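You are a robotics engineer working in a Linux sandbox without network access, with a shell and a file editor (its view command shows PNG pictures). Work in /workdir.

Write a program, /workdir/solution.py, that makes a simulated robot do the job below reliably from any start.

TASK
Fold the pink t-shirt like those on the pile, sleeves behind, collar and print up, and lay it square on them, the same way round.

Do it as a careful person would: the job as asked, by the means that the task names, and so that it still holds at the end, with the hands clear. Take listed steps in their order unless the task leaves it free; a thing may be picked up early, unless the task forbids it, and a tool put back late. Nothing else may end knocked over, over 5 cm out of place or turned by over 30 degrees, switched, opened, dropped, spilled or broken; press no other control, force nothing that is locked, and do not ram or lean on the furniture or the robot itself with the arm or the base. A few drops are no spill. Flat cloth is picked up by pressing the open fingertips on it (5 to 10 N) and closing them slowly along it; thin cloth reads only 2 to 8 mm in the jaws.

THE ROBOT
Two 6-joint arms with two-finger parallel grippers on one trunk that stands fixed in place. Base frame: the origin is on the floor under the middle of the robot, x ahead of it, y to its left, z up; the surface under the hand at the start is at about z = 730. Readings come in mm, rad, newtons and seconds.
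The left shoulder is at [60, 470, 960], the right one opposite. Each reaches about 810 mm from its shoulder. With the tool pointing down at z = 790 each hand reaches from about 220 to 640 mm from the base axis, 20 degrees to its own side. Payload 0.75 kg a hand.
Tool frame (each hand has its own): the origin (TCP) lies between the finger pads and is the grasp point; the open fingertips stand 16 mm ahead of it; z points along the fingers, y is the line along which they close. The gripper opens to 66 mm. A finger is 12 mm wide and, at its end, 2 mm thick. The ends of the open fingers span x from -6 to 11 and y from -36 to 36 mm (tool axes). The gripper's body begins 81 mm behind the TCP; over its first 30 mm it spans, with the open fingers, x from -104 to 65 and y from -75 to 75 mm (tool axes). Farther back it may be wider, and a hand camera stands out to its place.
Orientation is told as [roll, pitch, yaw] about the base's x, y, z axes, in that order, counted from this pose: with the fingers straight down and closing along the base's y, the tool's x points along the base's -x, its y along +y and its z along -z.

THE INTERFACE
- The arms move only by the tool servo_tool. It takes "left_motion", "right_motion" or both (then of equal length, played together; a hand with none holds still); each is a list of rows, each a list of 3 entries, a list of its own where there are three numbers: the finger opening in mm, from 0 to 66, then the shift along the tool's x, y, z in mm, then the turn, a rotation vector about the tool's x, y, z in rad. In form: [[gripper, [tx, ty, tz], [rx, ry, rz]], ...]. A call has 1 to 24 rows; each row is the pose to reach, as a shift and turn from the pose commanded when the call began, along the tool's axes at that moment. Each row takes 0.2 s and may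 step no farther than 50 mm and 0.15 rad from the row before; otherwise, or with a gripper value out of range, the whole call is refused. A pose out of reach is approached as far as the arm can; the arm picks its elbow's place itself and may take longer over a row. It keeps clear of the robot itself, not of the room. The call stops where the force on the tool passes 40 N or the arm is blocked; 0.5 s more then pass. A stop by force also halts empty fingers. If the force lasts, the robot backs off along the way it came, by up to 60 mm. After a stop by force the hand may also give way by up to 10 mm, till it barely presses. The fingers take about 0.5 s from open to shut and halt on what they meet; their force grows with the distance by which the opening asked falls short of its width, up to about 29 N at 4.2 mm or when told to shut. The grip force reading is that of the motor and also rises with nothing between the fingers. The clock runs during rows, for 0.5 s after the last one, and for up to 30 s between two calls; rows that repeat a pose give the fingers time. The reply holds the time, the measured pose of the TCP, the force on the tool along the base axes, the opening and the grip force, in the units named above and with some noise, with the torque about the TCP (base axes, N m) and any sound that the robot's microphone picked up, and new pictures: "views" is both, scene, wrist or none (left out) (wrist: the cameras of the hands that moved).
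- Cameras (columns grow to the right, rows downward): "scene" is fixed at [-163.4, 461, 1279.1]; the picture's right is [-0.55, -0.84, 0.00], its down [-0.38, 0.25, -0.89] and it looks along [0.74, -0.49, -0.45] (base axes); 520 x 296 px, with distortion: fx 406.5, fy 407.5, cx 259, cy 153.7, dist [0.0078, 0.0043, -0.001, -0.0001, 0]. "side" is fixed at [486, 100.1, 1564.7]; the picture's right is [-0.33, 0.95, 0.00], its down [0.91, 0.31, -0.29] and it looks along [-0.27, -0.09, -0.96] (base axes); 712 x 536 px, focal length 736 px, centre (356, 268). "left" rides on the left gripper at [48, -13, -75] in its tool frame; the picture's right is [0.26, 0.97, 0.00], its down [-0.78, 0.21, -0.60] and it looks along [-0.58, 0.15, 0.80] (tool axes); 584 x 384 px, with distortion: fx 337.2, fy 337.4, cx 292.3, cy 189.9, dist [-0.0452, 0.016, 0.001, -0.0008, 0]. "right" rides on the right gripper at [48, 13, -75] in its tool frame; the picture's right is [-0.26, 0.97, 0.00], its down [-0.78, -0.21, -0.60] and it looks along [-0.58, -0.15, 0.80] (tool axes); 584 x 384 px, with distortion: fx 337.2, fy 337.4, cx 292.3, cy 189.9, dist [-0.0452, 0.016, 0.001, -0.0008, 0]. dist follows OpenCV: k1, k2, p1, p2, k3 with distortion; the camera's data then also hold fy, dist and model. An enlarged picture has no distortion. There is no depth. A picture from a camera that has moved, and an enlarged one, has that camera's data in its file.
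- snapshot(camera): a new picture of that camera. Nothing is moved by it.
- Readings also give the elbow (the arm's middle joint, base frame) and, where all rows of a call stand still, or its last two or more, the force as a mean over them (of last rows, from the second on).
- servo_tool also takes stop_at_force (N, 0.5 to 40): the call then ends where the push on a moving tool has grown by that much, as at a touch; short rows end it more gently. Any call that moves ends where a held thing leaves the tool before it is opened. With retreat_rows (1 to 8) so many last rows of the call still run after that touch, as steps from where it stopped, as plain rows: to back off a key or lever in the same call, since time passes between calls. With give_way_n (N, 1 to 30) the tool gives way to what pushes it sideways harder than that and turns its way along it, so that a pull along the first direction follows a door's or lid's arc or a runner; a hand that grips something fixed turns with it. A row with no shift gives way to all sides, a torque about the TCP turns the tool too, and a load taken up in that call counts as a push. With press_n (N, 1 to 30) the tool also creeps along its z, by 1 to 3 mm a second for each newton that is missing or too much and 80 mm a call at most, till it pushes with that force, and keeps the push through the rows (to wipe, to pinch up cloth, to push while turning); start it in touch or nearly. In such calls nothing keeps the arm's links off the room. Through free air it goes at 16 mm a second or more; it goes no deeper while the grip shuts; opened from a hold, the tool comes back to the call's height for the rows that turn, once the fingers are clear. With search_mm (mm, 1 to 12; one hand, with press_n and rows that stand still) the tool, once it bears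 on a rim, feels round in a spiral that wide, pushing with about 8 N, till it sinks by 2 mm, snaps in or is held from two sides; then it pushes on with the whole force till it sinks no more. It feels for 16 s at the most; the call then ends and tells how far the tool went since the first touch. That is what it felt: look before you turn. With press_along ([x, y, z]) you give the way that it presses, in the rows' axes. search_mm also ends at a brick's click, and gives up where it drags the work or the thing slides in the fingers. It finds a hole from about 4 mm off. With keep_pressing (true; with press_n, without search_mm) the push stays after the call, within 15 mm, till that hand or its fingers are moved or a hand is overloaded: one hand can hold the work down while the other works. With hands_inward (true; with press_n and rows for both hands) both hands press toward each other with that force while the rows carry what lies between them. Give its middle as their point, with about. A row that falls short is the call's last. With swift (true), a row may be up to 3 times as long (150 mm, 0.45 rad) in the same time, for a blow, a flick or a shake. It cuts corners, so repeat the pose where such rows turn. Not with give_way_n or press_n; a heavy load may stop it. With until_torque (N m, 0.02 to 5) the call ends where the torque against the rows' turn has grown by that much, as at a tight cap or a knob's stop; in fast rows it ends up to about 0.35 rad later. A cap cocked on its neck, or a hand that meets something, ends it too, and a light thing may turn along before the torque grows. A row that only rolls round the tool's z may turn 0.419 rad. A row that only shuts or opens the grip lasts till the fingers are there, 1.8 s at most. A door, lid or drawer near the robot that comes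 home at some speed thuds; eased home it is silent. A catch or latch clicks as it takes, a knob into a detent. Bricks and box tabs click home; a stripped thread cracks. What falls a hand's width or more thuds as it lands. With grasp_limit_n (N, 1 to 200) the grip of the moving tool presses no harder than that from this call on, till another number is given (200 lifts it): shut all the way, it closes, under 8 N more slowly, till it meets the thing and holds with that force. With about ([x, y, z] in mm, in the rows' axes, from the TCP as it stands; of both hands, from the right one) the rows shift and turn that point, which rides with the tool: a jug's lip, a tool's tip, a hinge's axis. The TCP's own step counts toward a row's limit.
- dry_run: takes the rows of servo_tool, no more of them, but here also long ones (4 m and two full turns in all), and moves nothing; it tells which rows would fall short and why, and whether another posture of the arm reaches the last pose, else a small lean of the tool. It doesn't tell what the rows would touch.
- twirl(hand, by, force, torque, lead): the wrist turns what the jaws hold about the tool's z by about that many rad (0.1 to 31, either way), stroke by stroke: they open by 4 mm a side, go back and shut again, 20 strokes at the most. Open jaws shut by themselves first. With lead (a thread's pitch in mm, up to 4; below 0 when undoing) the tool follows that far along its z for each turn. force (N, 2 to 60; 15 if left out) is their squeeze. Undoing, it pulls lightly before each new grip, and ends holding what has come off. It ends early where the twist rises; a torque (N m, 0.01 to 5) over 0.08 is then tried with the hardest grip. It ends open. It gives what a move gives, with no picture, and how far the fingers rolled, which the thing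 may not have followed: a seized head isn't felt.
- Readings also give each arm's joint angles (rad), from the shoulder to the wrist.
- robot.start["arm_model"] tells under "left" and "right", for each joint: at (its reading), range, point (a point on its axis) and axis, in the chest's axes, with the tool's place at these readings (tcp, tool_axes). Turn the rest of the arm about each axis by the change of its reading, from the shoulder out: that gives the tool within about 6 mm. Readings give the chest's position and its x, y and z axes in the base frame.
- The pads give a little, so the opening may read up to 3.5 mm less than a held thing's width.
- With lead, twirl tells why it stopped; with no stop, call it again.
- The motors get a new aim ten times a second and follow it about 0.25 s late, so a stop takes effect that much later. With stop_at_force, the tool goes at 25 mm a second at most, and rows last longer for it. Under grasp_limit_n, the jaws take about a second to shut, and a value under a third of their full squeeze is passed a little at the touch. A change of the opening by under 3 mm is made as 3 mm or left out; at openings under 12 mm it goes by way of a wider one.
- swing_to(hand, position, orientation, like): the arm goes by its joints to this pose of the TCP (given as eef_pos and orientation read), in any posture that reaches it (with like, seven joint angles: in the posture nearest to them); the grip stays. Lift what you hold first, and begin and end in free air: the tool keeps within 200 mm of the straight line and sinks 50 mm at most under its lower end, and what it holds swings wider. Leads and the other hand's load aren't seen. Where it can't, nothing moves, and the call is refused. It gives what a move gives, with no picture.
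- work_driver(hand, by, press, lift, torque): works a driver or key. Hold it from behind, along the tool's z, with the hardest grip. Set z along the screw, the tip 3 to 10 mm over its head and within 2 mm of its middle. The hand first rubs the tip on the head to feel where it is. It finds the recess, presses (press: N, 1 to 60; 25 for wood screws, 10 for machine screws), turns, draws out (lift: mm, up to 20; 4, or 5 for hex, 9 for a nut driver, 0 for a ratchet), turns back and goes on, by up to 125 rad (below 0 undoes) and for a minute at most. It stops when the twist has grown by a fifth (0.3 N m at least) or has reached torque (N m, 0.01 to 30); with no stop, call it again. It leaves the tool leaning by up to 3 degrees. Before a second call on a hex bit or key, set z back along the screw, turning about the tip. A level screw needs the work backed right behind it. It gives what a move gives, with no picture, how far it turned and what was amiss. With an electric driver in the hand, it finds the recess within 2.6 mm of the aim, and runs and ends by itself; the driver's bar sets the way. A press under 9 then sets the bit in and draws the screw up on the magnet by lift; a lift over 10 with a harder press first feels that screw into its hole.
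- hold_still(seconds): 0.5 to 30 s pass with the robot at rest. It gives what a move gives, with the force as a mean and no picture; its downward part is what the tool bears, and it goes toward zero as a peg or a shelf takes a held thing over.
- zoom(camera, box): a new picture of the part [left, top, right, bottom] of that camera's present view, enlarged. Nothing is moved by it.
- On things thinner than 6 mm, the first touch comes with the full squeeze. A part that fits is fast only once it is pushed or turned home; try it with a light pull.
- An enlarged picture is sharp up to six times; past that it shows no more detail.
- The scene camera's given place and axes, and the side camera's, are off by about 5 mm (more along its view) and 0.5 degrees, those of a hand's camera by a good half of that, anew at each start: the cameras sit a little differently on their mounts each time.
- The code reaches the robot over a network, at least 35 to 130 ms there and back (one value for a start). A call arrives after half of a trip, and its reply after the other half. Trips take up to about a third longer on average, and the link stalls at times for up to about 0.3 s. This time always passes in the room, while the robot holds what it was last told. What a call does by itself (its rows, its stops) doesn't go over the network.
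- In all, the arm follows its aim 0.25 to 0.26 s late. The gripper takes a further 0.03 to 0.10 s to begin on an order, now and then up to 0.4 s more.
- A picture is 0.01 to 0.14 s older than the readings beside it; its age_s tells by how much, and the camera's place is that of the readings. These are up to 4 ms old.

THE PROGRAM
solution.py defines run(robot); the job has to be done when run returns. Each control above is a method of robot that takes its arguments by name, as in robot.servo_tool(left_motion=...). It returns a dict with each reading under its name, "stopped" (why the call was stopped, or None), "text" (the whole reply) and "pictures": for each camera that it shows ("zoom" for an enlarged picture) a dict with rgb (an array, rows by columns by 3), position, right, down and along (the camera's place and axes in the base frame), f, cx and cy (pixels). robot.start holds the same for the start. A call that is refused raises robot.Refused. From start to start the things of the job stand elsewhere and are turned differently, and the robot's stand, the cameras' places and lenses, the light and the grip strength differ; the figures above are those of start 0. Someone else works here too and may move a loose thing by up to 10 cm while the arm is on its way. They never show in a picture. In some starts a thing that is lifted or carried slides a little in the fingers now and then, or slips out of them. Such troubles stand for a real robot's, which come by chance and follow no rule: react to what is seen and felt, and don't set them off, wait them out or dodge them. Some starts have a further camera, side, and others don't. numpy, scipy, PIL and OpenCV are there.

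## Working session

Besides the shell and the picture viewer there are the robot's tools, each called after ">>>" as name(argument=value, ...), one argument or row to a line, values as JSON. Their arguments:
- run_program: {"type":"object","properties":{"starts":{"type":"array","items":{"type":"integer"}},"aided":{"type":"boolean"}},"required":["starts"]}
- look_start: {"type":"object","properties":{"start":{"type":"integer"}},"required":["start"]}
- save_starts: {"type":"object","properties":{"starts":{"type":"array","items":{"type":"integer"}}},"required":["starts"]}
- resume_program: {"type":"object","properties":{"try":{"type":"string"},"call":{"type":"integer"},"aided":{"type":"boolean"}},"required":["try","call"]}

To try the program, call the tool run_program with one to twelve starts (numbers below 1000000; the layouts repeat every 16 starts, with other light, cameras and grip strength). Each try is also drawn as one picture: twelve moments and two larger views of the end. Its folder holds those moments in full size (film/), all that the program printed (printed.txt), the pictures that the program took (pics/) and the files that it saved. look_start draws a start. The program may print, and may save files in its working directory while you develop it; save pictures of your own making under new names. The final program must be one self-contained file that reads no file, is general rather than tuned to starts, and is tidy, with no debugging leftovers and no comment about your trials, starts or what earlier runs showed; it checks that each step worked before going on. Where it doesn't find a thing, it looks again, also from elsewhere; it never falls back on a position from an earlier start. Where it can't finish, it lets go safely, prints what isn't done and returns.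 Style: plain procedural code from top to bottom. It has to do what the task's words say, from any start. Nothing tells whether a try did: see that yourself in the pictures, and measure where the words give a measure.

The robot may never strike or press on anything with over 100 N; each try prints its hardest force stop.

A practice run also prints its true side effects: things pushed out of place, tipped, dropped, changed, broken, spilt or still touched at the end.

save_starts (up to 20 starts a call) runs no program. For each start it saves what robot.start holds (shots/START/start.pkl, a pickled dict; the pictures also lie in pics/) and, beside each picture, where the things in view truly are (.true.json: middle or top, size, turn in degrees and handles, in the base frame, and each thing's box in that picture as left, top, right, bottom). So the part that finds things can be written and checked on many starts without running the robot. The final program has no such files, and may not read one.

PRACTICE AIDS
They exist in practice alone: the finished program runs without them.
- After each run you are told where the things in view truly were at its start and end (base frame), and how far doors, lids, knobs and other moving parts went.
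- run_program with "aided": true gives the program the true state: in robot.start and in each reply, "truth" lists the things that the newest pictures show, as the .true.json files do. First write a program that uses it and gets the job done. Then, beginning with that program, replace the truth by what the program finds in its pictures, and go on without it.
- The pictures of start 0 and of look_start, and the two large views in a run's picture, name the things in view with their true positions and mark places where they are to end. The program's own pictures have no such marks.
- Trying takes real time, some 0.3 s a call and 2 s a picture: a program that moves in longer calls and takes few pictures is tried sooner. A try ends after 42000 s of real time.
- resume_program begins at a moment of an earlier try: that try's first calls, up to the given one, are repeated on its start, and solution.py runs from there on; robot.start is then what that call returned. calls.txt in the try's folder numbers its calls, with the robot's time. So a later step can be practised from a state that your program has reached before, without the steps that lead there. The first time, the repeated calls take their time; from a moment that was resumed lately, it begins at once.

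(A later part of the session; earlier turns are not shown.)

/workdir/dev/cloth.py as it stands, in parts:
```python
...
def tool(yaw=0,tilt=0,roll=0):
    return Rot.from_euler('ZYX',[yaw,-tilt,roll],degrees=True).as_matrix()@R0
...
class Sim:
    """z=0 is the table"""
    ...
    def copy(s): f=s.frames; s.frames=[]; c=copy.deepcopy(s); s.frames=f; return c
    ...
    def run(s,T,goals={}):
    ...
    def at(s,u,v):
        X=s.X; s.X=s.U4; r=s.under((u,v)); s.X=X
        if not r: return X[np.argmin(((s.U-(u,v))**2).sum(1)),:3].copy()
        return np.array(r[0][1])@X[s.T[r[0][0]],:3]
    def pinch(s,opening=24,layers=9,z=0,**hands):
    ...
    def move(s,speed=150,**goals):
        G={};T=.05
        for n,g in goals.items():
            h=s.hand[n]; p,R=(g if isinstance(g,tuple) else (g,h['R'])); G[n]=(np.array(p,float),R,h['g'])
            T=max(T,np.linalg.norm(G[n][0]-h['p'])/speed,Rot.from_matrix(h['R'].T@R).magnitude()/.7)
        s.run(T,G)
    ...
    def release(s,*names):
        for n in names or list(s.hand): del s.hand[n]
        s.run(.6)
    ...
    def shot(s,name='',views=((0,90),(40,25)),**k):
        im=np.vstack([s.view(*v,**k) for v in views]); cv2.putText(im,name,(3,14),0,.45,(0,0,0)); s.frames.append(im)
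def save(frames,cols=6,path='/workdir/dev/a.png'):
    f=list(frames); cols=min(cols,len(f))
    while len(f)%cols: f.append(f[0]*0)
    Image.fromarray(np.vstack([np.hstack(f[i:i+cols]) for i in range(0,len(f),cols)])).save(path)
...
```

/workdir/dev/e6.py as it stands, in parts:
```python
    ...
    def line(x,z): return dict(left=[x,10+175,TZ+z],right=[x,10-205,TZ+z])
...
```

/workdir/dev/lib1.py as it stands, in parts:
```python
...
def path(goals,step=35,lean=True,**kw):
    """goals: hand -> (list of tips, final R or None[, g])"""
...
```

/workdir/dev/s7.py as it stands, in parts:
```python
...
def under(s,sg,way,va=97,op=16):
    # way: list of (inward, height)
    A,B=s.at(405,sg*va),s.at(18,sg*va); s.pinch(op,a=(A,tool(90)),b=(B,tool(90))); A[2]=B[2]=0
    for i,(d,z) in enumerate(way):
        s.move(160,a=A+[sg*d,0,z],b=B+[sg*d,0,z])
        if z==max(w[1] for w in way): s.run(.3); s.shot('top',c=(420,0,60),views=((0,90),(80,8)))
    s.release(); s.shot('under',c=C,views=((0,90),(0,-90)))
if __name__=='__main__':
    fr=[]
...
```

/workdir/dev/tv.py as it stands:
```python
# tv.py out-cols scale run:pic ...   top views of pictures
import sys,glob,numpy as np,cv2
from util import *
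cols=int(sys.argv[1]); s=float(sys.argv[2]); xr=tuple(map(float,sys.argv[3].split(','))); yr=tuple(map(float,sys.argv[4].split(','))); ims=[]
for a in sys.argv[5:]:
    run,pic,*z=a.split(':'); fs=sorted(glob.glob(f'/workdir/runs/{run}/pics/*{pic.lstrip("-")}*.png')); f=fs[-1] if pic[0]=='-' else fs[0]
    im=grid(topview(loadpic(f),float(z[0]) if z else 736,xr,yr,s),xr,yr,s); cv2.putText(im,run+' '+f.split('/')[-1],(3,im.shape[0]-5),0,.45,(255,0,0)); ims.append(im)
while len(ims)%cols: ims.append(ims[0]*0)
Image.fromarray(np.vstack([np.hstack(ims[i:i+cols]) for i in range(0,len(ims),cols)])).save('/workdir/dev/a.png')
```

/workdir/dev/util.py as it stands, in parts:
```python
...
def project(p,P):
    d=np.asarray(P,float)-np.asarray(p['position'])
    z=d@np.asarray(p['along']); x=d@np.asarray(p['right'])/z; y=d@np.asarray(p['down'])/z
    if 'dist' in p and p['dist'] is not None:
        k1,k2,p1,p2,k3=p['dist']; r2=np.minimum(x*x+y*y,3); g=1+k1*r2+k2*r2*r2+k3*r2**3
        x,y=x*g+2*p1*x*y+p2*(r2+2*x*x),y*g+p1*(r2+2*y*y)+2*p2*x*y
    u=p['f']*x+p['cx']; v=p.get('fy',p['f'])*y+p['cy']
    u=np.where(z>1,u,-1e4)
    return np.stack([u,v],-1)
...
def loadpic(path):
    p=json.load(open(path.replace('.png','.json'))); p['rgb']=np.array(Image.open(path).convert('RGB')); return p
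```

View /workdir/dev/a.png

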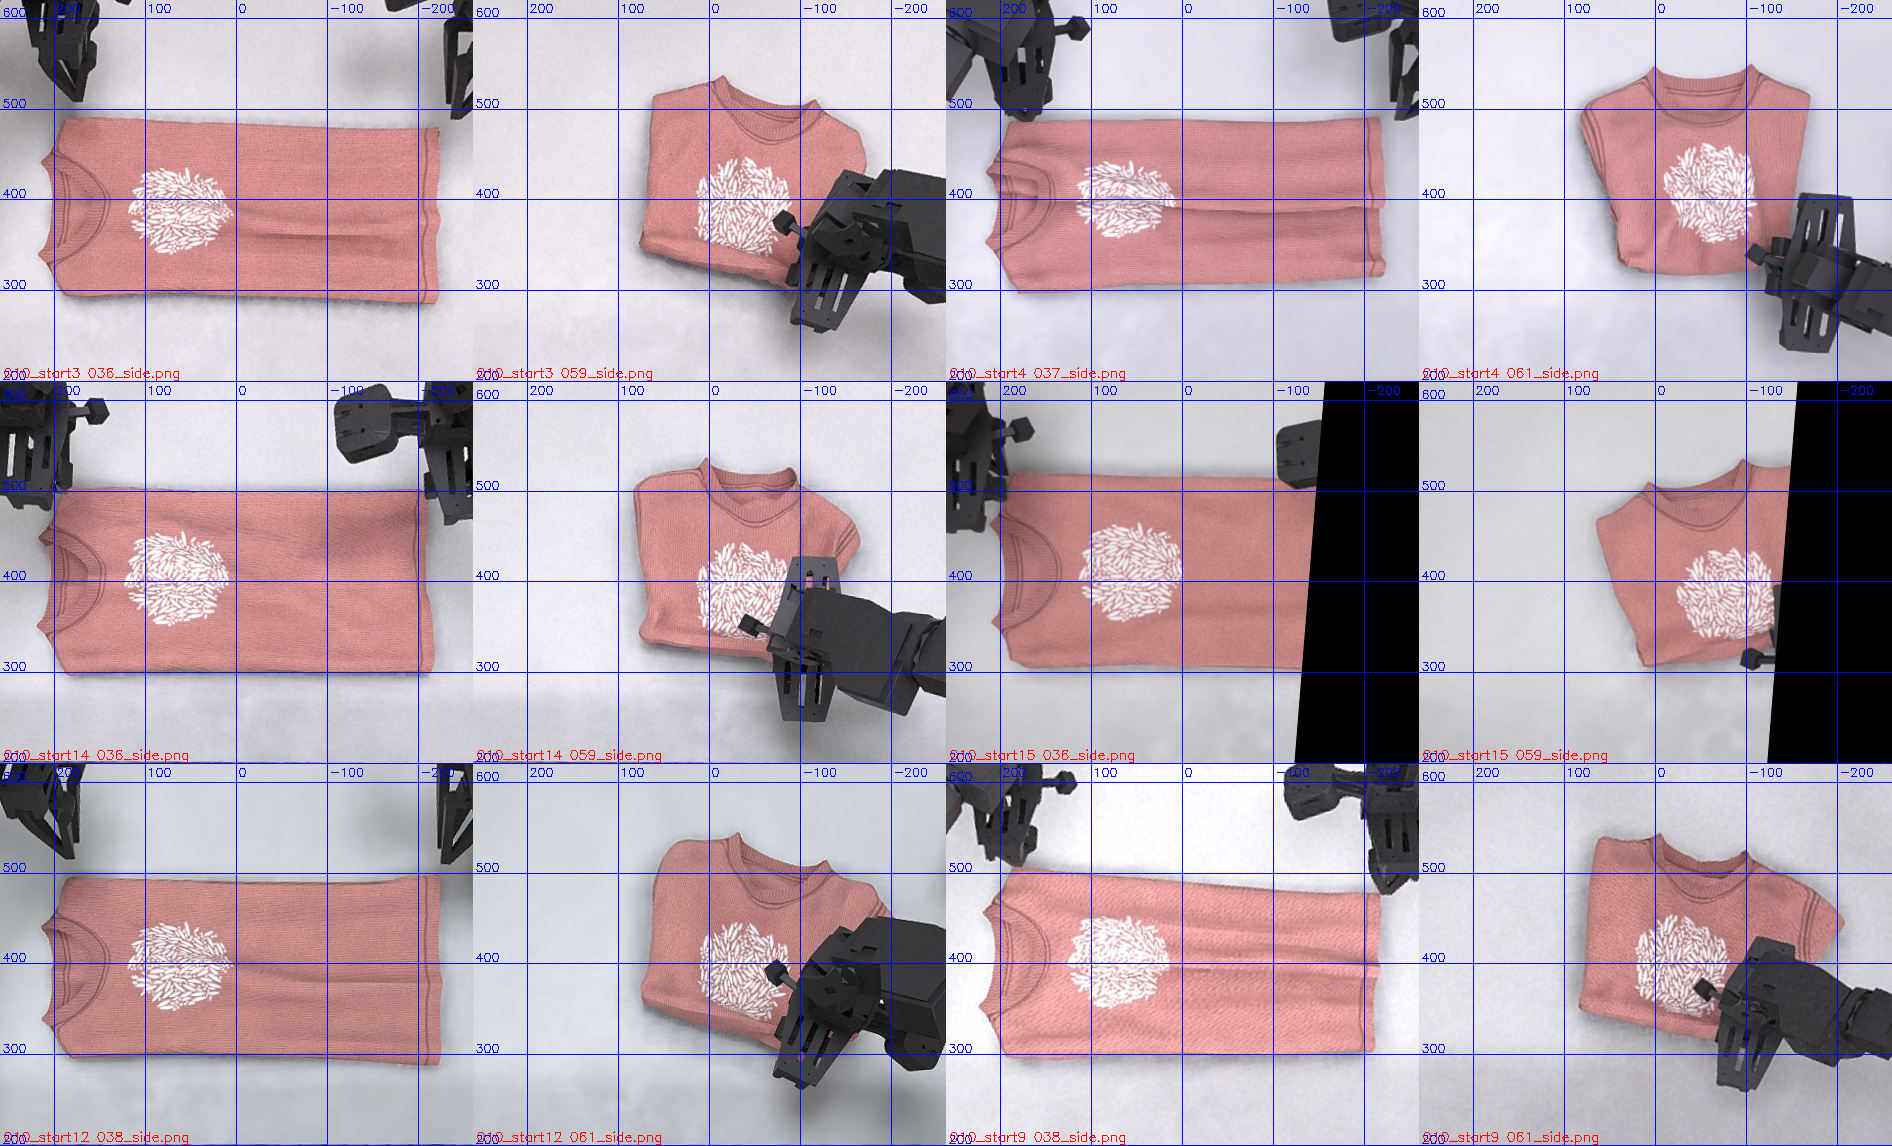

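```bash
cd /workdir/dev; sed -n 1,25p s7.py; cat > s11.py <<'EOF'
from cloth import *
import sys,pickle,time,os
from s7 import under
Z=np.array([0,0,1.])
V=dict(views=((0,90),(60,15)),span=440)
def E(a): a=np.radians(a); return np.array([np.cos(a),np.sin(a),0])
def strip(c,seed=0,**k):
    f=f'strip{c}_{seed}.pkl'
    if os.path.exists(f): return pickle.load(open(f,'rb'))
    s=Sim(o=(220,0),ang=0,c=c,h=13,soft=3e-5,seed=seed,**k); way=[(15,70),(70,140),(150,168),(120,110),(60,45),(-5,10)]
    under(s,-1,way,va=92); under(s,1,way,va=92); s.frames=[]; pickle.dump(s,open(f,'wb')); return s
def size(s):
    X=s.X; top=s.U[:,0]>330; hem=s.U[:,0]<100
    return f'L{np.ptp(X[:,0]):.0f} top{np.ptp(X[top,1]):.0f} hem{np.ptp(X[hem,1]):.0f}'
def half(s,v,u=200):
    A,B=s.at(u,v),s.at(u,-v); s.pinch(16,a=(A,tool(90)),b=(B,tool(90))); m=(A+B)/2*[1,1,0]; d=(A-B)*[1,1,0]/2
    def put(x,z): s.move(150,a=m+d+[x,0,z],b=m-d+[x,0,z])
    put(0,120); put(0,260); s.run(2); s.shot(f'hang v{v}',**V)
    for x,z in((-15,215),(-75,125),(-150,55),(-225,22)): put(x,z)
    s.release(); s.shot(size(s),**V)
def shoulder(s,v,u=405,R=90):
    A,B=s.at(u,v),s.at(u,-v); s.pinch(16,a=(A,tool(R)),b=(B,tool(R))); m=(A+B)/2*[1,1,0]; d=(A-B)*[1,1,0]/2
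    def put(x,z): s.move(150,a=m+d+[x,0,z],b=m-d+[x,0,z])
    put(-60,150); put(-200,320); put(-300,430); s.run(2); s.shot(f'shoulder v{v}',**V)
    for x,z in((-300,400),(-400,300),(-500,205),(-480,160),(-400,100),(-310,25)): put(x,z)
    s.release(); s.shot(size(s),**V)
if __name__=='__main__':
    c=int(sys.argv[1]); s0=strip(c); print(size(s0)); fr=[]
    for f,v in((half,72),(half,45),(half,30),(shoulder,72)):
        s=s0.copy(); f(s,v); fr+=s.frames; print(f.__name__,v,size(s),flush=True)
    pickle.dump(fr,open(f'fr{c}.pkl','wb'))
EOF
(timeout 500 python s11.py 15 > o15.txt 2>&1 &  timeout 500 python s11.py 19 > o19.txt 2>&1; wait); cat o15.txt o19.txt; python -c "
from cloth import *; import pickle
fr=pickle.load(open('fr15.pkl','rb'))+pickle.load(open('fr19.pkl','rb')); save([cv2.resize(f,None,fx=.75,fy=.75,interpolation=cv2.INTER_AREA) for f in fr],8)"
```

```text
from cloth import *
import sys,pickle,time
Z=np.array([0,0,1.]); C=(420,0,0)
def under(s,sg,way,va=97,op=16):
    # way: list of (inward, height)
    A,B=s.at(405,sg*va),s.at(18,sg*va); s.pinch(op,a=(A,tool(90)),b=(B,tool(90))); A[2]=B[2]=0
    for i,(d,z) in enumerate(way):
        s.move(160,a=A+[sg*d,0,z],b=B+[sg*d,0,z])
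        if z==max(w[1] for w in way): s.run(.3); s.shot('top',c=(420,0,60),views=((0,90),(80,8)))
    s.release(); s.shot('under',c=C,views=((0,90),(0,-90)))
if __name__=='__main__':
    fr=[]
    for c,way in ((15,[(15,70),(70,140),(150,168),(120,110),(60,45),(-5,10)]),(17,[(15,70),(70,140),(150,168),(120,110),(60,45),(-5,10)]),(17,[(15,70),(70,140),(175,172),(140,95),(80,35),(-5,12)])):
        t=time.time(); s=Sim(o=(420,-215),ang=90,c=c,h=13,soft=3e-5)
        under(s,-1,way); under(s,1,way); fr+=s.frames; s.frames=[]; pickle.dump(s,open(f'strip{len(fr)//4}.pkl','wb'))
    save(fr,6)
L401 top226 hem168
half 72 L238 top250 hem162
half 45 L220 top230 hem126
half 30 L214 top267 hem192
shoulder 72 L239 top185 hem212
L417 top196 hem189
half 72 L260 top215 hem194
half 45 L253 top221 hem175
half 30 L267 top241 hem147
shoulder 72 L250 top193 hem147
```

```bash
cd /workdir/dev; rm strip15_0.pkl strip19_0.pkl; python - <<'EOF'
s=open('s11.py').read()
s=s.replace("o=(220,0),ang=0","o=(420,-215),ang=90").replace("s.frames=[]; pickle.dump","s.frames=[]; x,y=s.X[:,0].copy(),s.X[:,1].copy(); s.X[:,0]=y+435; s.X[:,1]=420-x; s.V*=0; pickle.dump")
open('s11.py','w').write(s)
EOF
(timeout 500 python s11.py 15 > o15.txt 2>&1 &  timeout 500 python s11.py 19 > o19.txt 2>&1; wait); cat o15.txt o19.txt; python -c "
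from cloth import *; import pickle
fr=pickle.load(open('fr15.pkl','rb'))+pickle.load(open('fr19.pkl','rb')); save([cv2.resize(f,None,fx=.7,fy=.7,interpolation=cv2.INTER_AREA) for f in fr],8)"
```

```text
L446 top187 hem230
half 72 L233 top204 hem228
half 45 L240 top219 hem200
half 30 L260 top167 hem219
shoulder 72 L210 top200 hem271
L448 top191 hem190
half 72 L254 top218 hem202
half 45 L250 top210 hem220
half 30 L228 top259 hem170
shoulder 72 L181 top195 hem163
```

View /workdir/dev/a.png

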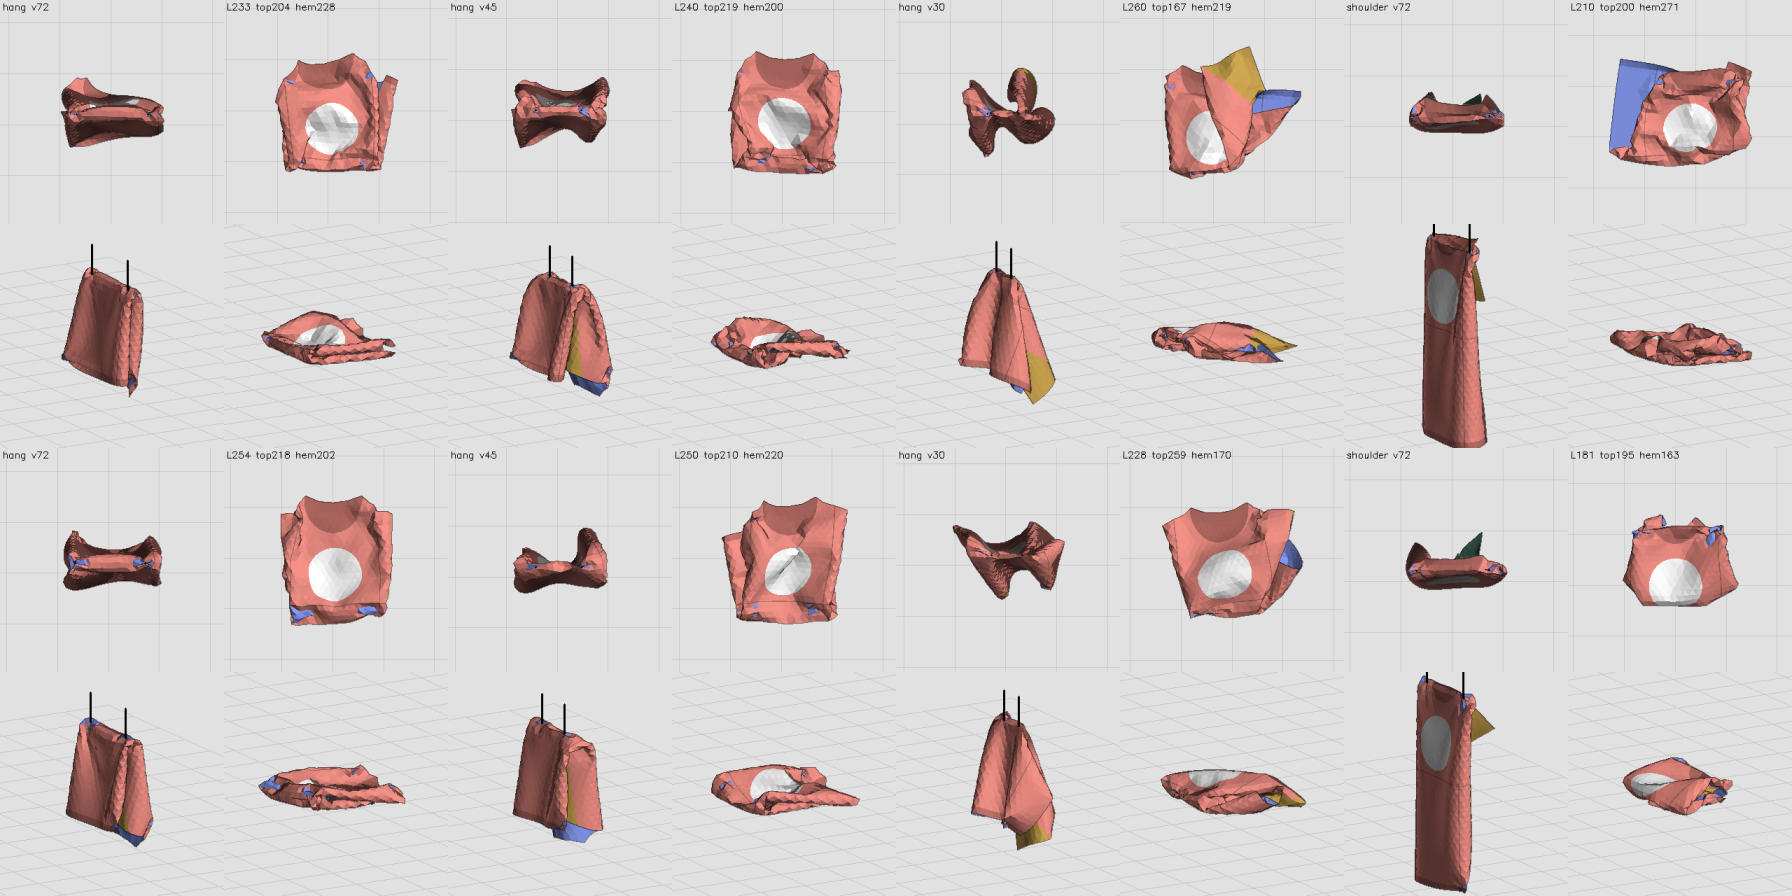

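```bash
cd /workdir/dev; python - <<'EOF'
from PIL import Image
import glob,numpy as np,cv2
from util import *
ims=[]
for s in (3,4,14,15,12,9,2,6,11,8):
    fs=sorted(glob.glob(f'/workdir/runs/010_start{s}/pics/*scene.png'))
    for f,c in zip(fs[4:7],([400,0,860],[530,-40,860],[420,-50,760])):
        p=loadpic(f); u,v=project(p,np.array(c)); r=190*p['f']/np.linalg.norm(np.array(c)-p['position'])
        im=cv2.warpAffine(p['rgb'],np.array([[150/r,0,150-u*150/r],[0,150/r,150-v*150/r]]),(300,300),flags=cv2.INTER_CUBIC); cv2.putText(im,f[18:],(3,14),0,.4,(0,0,255)); ims.append(im)
while len(ims)%6: ims.append(ims[0]*0)
Image.fromarray(np.vstack([np.hstack(ims[i:i+6]) for i in range(0,len(ims),6)])).save('/workdir/dev/a.png')
EOF
grep -h -E "shut t[45]|laid" ../runs/010_start{3,4,14,15,12,9,2,6,11,8}/printed.txt
```

```text
shut t51 l[332, -13, 739] w6.4/27 r[477, -7, 736] w6.4/25
laid t62 l[360, 51, 752] w6.1/26 r[316, -91, 754] w5.8/23
shut t54 l[330, -12, 735] w4.0/31 r[468, -4, 737] w6.2/26
laid t64 l[336, 25, 758] w3.5/30 r[333, -119, 760] w5.3/23
shut t53 l[339, -17, 738] w6.4/26 r[481, -5, 734] w3.2/28
laid t64 l[348, 39, 751] w6.2/25 r[325, -105, 760] w3.1/28
shut t53 l[339, -15, 738] w5.6/25 r[481, -5, 735] w4.9/25
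laid t63 l[315, -6, 766] w5.3/24 r[348, -133, 756] w4.7/24
shut t54 l[335, -18, 741] w5.8/29 r[477, -11, 735] w2.9/33
laid t65 l[358, 48, 751] w5.0/26 r[317, -92, 755] w2.9/33
shut t55 l[336, -11, 738] w5.2/29 r[473, -8, 736] w2.2/33
laid t66 l[359, 53, 753] w5.0/28 r[316, -89, 752] w2.1/33
shut t52 l[339, -20, 739] w5.4/27 r[479, -4, 735] w6.6/25
laid t62 l[308, -32, 757] w5.1/25 r[382, -158, 750] w6.6/24
shut t43 l[494, 171, 732] w4.6/6 r[488, -205, 733] w4.2/8
laid t77 l[334, 18, 762] w6.8/10 r[338, -127, 759] w6.5/9
shut t53 l[334, -18, 736] w6.0/27 r[477, -13, 736] w6.2/25
laid t63 l[328, 12, 761] w5.1/24 r[341, -136, 752] w6.0/24
```

View /workdir/dev/a.png

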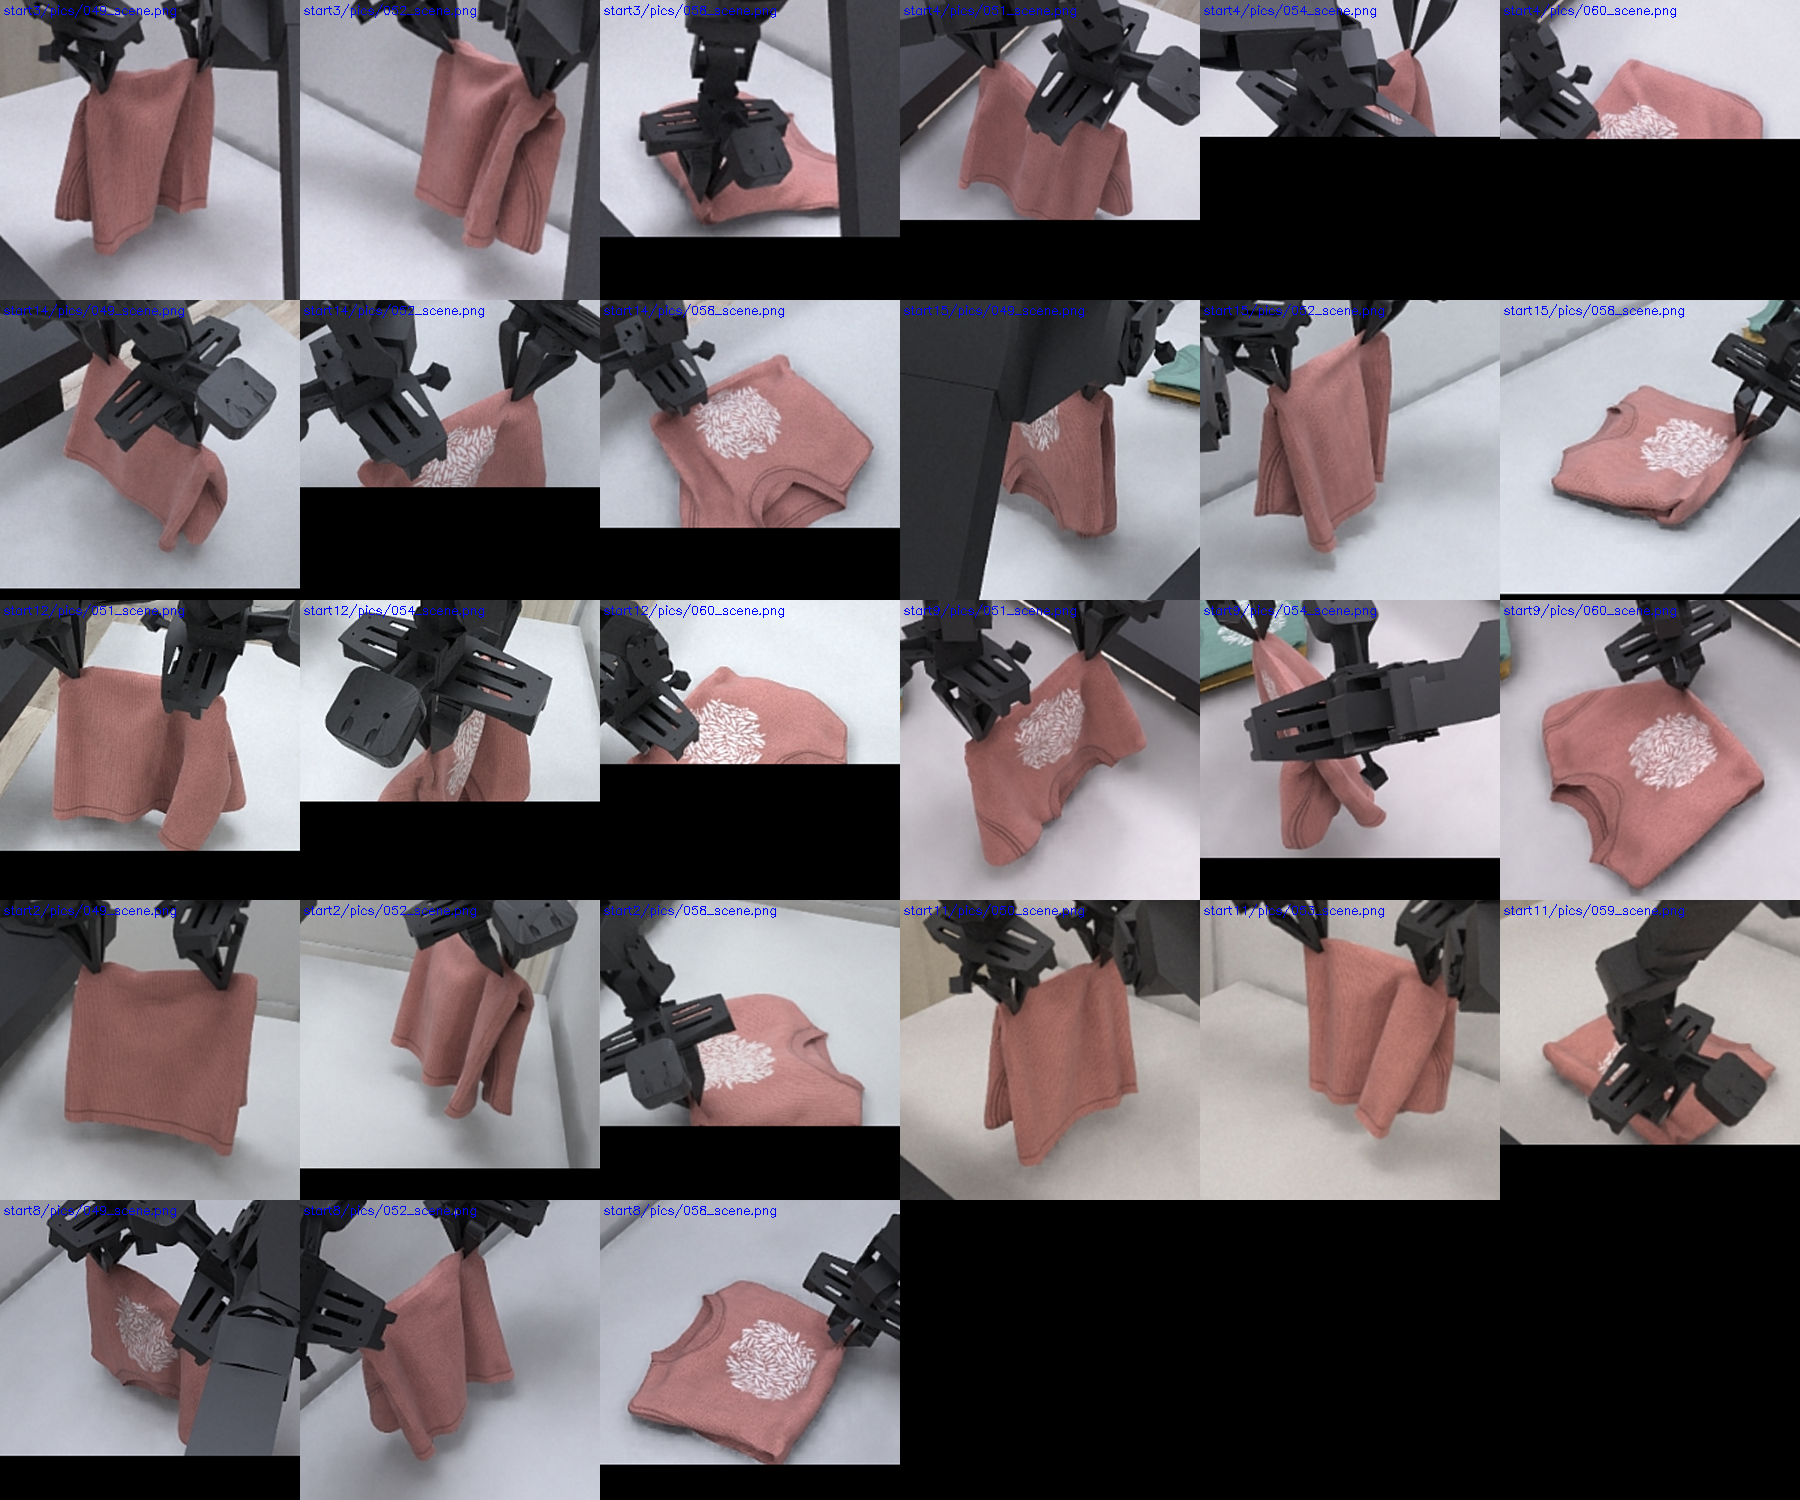

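```bash
cd /workdir/dev; A=""; for s in 2 6 8 11 13; do f=($(ls ../runs/010_start$s/pics/*side.png | xargs -n1 basename | sed 's/.png//')); A="$A 010_start$s:${f[3]}:745 010_start$s:${f[5]}:750"; done; python tv.py 4 1.1 200,620 -260,260 $A; grep -h -E "shut t|laid|V " ../runs/010_start{6,13}/printed.txt
```

```text
V (115, 165, 25, 0)
shut t18 l[359, 181, 732] w3.8/25 r[354, -190, 733] w3.0/29
shut t33 l[495, 177, 732] w3.0/29 r[495, -202, 733] w3.0/29
V (115, 150, 15, 1)
shut t18 l[420, 159, 732] w3.3/28 r[347, -204, 734] w2.7/28
shut t33 l[500, 156, 732] w3.5/28 r[488, -221, 733] w3.5/28Traceback (most recent call last):
  File "/workdir/dev/tv.py", line 6, in <module>
    run,pic,*z=a.split(':'); fs=sorted(glob.glob(f'/workdir/runs/{run}/pics/*{pic.lstrip("-")}*.png')); f=fs[-1] if pic[0]=='-' else fs[0]
                                                                                                                    ~~~^^^
IndexError: string index out of range
```

View /workdir/dev/a.png

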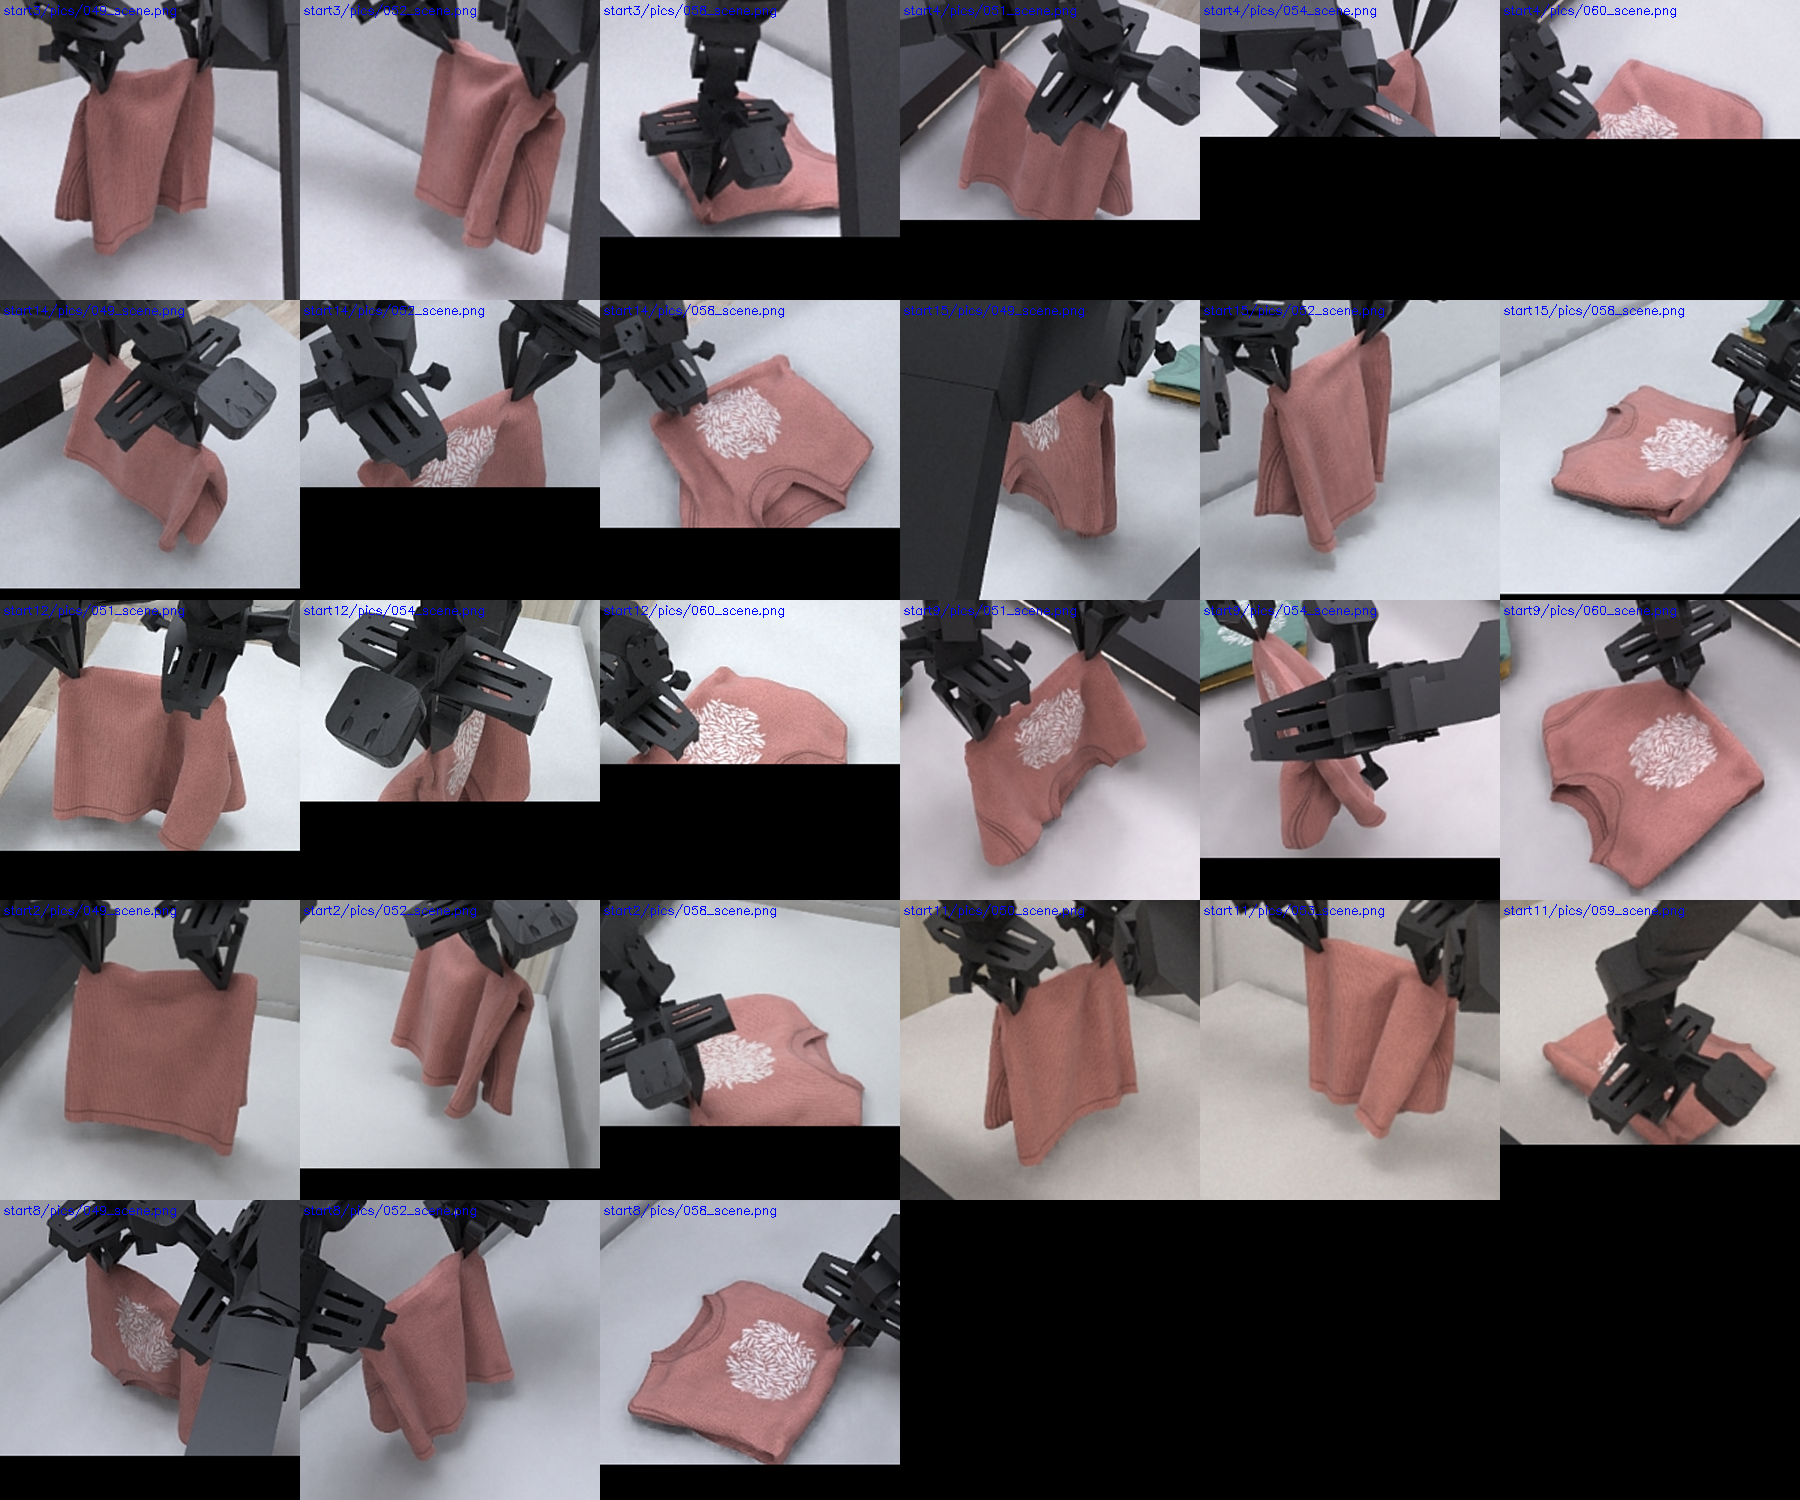

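```bash
cd /workdir/dev; rm a.png; A=""; for s in 2 8 11; do f=($(ls ../runs/010_start$s/pics/*side.png | xargs -n1 basename | sed 's/.png//')); A="$A 010_start$s:${f[3]}:745 010_start$s:${f[5]}:750"; done; python tv.py 6 1.6 200,620 -260,260 $A
```

```text
(no output)
```

View /workdir/dev/a.png

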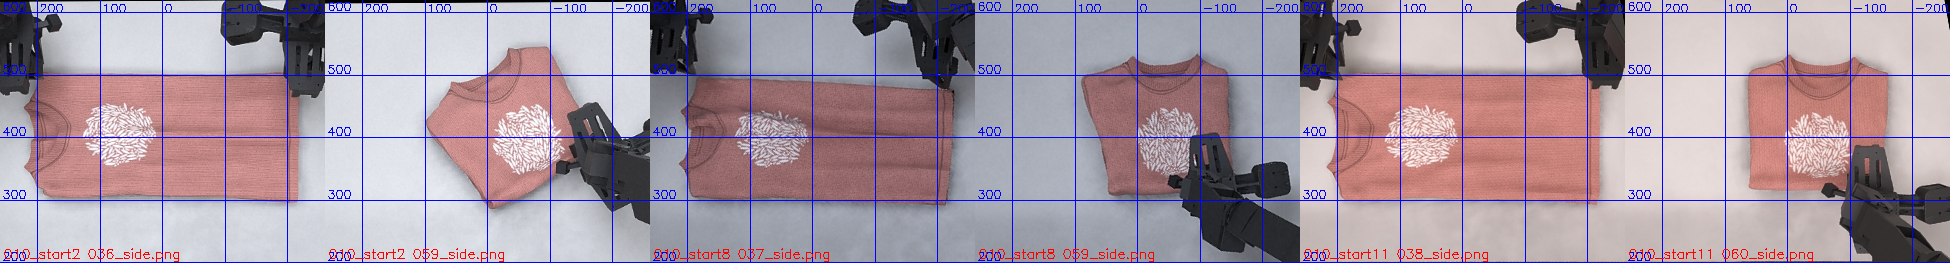

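```bash
cd /workdir/dev; cat > col.py <<'EOF'
from util import *
import glob
def feat(rgb):
    im=cv2.GaussianBlur(rgb.astype(np.float32),(0,0),.8)+4; L=np.log(im); a,b=L[...,0]-L[...,1],L[...,1]-L[...,2]; v=im.max(2)
    grey=(np.hypot(a,b)<.2)&(v>.7*np.percentile(v,90))
    return a-np.median(a[grey]),b-np.median(b[grey]),v/np.median(v[grey]),np.median(a[grey]),np.median(b[grey]),np.median(v[grey])
rows={k:[] for k in('pink','green','table','cast')}
for d in sorted(glob.glob('../shots/*')):
    s=shot(d.split('/')[-1])
    for c,p in s['pictures'].items():
        a,b,v,ca,cb,cv=feat(p['rgb']); rows['cast'].append((ca,cb,cv))
        for t in json.load(open(f'{d}/pics/000_{c}.true.json'))['things']:
            k='pink' if 'pink' in t['name'] else 'green' if 'green t-' in t['name'] else None
            if not k: continue
            P=np.array(t['centre'])+np.c_[np.random.uniform(-70,70,(400,2)),np.full(400,0 if k=='pink' else 11)]; uv=project(p,P).astype(int)
            ok=(uv>=0).all(1)&(uv[:,0]<a.shape[1])&(uv[:,1]<a.shape[0]); uv=uv[ok]; f=np.c_[a[uv[:,1],uv[:,0]],b[uv[:,1],uv[:,0]],v[uv[:,1],uv[:,0]]]
            f=f[(abs(f[:,0])>.08)&(f[:,2]>.3)]
            if len(f)>60: rows[k].append(np.median(f,0))
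np.set_printoptions(precision=2,suppress=True)
for k,r in rows.items():
    if r: print(k,len(r)); print(np.percentile(r,[0,3,25,50,75,97,100],axis=0).T)
import matplotlib
EOF
python col.py 2>&1 | tail -20; python - <<'EOF'
import sys; sys.path.insert(0,'/workdir/dev')
from util import *
import glob
H=np.zeros((300,400))
def feat(rgb):
    im=cv2.GaussianBlur(rgb.astype(np.float32),(0,0),.8)+4; L=np.log(im); a,b=L[...,0]-L[...,1],L[...,1]-L[...,2]; v=im.max(2)
    grey=(np.hypot(a,b)<.2)&(v>.7*np.percentile(v,90))
    return a-np.median(a[grey]),b-np.median(b[grey]),v/np.median(v[grey])
acc=np.zeros((300,400,3))
for f in glob.glob('/workdir/shots/*/pics/*.png')+glob.glob('/workdir/runs/011*/pics/0[1-9]*.png'):
    rgb=np.array(Image.open(f).convert('RGB')); a,b,v=feat(rgb); m=v>.3
    i=np.clip(((1.1-b[m])*200).astype(int),0,299); j=np.clip(((a[m]+.9)*200).astype(int),0,399); np.add.at(H,(i,j),1); np.add.at(acc,(i,j),rgb[m])
im=acc/np.maximum(H,1)[...,None]*np.clip(np.log10(H+1)/3,0,1)[...,None]; im=cv2.resize(im.astype(np.uint8),None,fx=2,fy=2)
for x in np.arange(-.8,1.1,.2): cv2.line(im,(int((x+.9)*400),0),(int((x+.9)*400),600),(0,0,200)); cv2.putText(im,'%.1f'%x,(int((x+.9)*400),595),0,.4,(255,255,0))
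for y in np.arange(-.2,1.1,.2): cv2.line(im,(0,int((1.1-y)*400)),(800,int((1.1-y)*400)),(0,0,200)); cv2.putText(im,'%.1f'%y,(0,int((1.1-y)*400)),0,.4,(255,255,0))
Image.fromarray(im).save('/workdir/dev/a.png')
EOF
```

```text
pink 141
[[ 0.17  0.19  0.33  0.35  0.35  0.37  0.37]
 [-0.01  0.01  0.03  0.04  0.04  0.05  0.05]
 [ 0.88  0.91  0.98  1.02  1.06  1.17  1.24]]
green 56
[[-0.26 -0.26 -0.24 -0.23 -0.21 -0.17 -0.13]
 [ 0.04  0.04  0.05  0.06  0.06  0.07  0.08]
 [ 0.56  0.73  0.81  0.85  0.89  0.93  0.94]]
cast 144
[[ -0.05  -0.05  -0.01   0.02   0.04   0.07   0.09]
 [ -0.09  -0.07  -0.04  -0.01   0.01   0.05   0.06]
 [163.04 175.12 195.01 208.63 222.07 250.29 258.2 ]]
Traceback (most recent call last):
  File "/workdir/dev/col.py", line 22, in <module>
    import matplotlib
ModuleNotFoundError: No module named 'matplotlib'
```

View /workdir/dev/a.png

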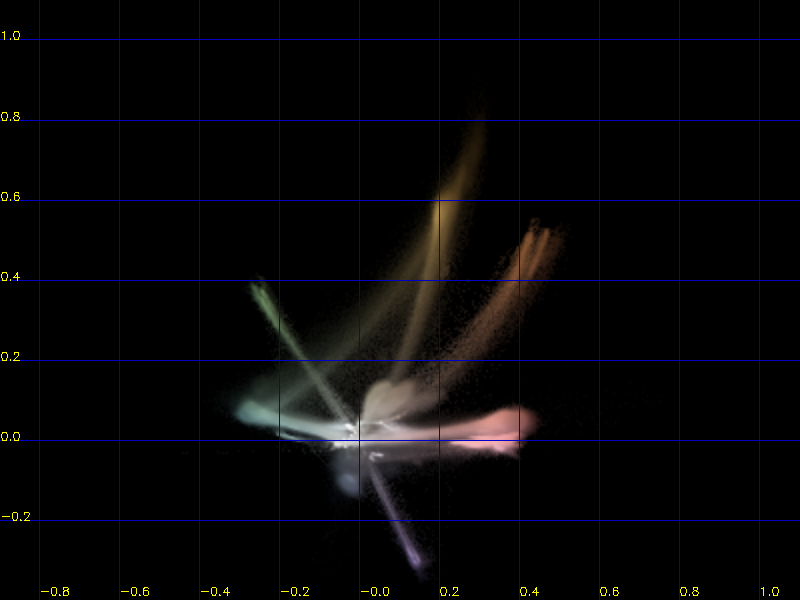

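```bash
cd /workdir/dev; rm a.png; python - <<'EOF'
from PIL import Image
import glob,numpy as np,cv2
fs=['../runs/011_start4/pics/035_right.png','../runs/011_start4/pics/051_right.png',sorted(glob.glob('../runs/011_start6/pics/*right.png'))[-2],'../runs/010_start3/pics/018_right.png','../runs/010_start3/pics/063_right.png','../runs/010_start3/pics/039_left.png']
ims=[np.array(Image.open(f).convert('RGB')) for f in fs]
Image.fromarray(np.vstack([np.hstack(ims[:3]),np.hstack(ims[3:])])).save('a.png')
EOF
```

```text
(no output)
```

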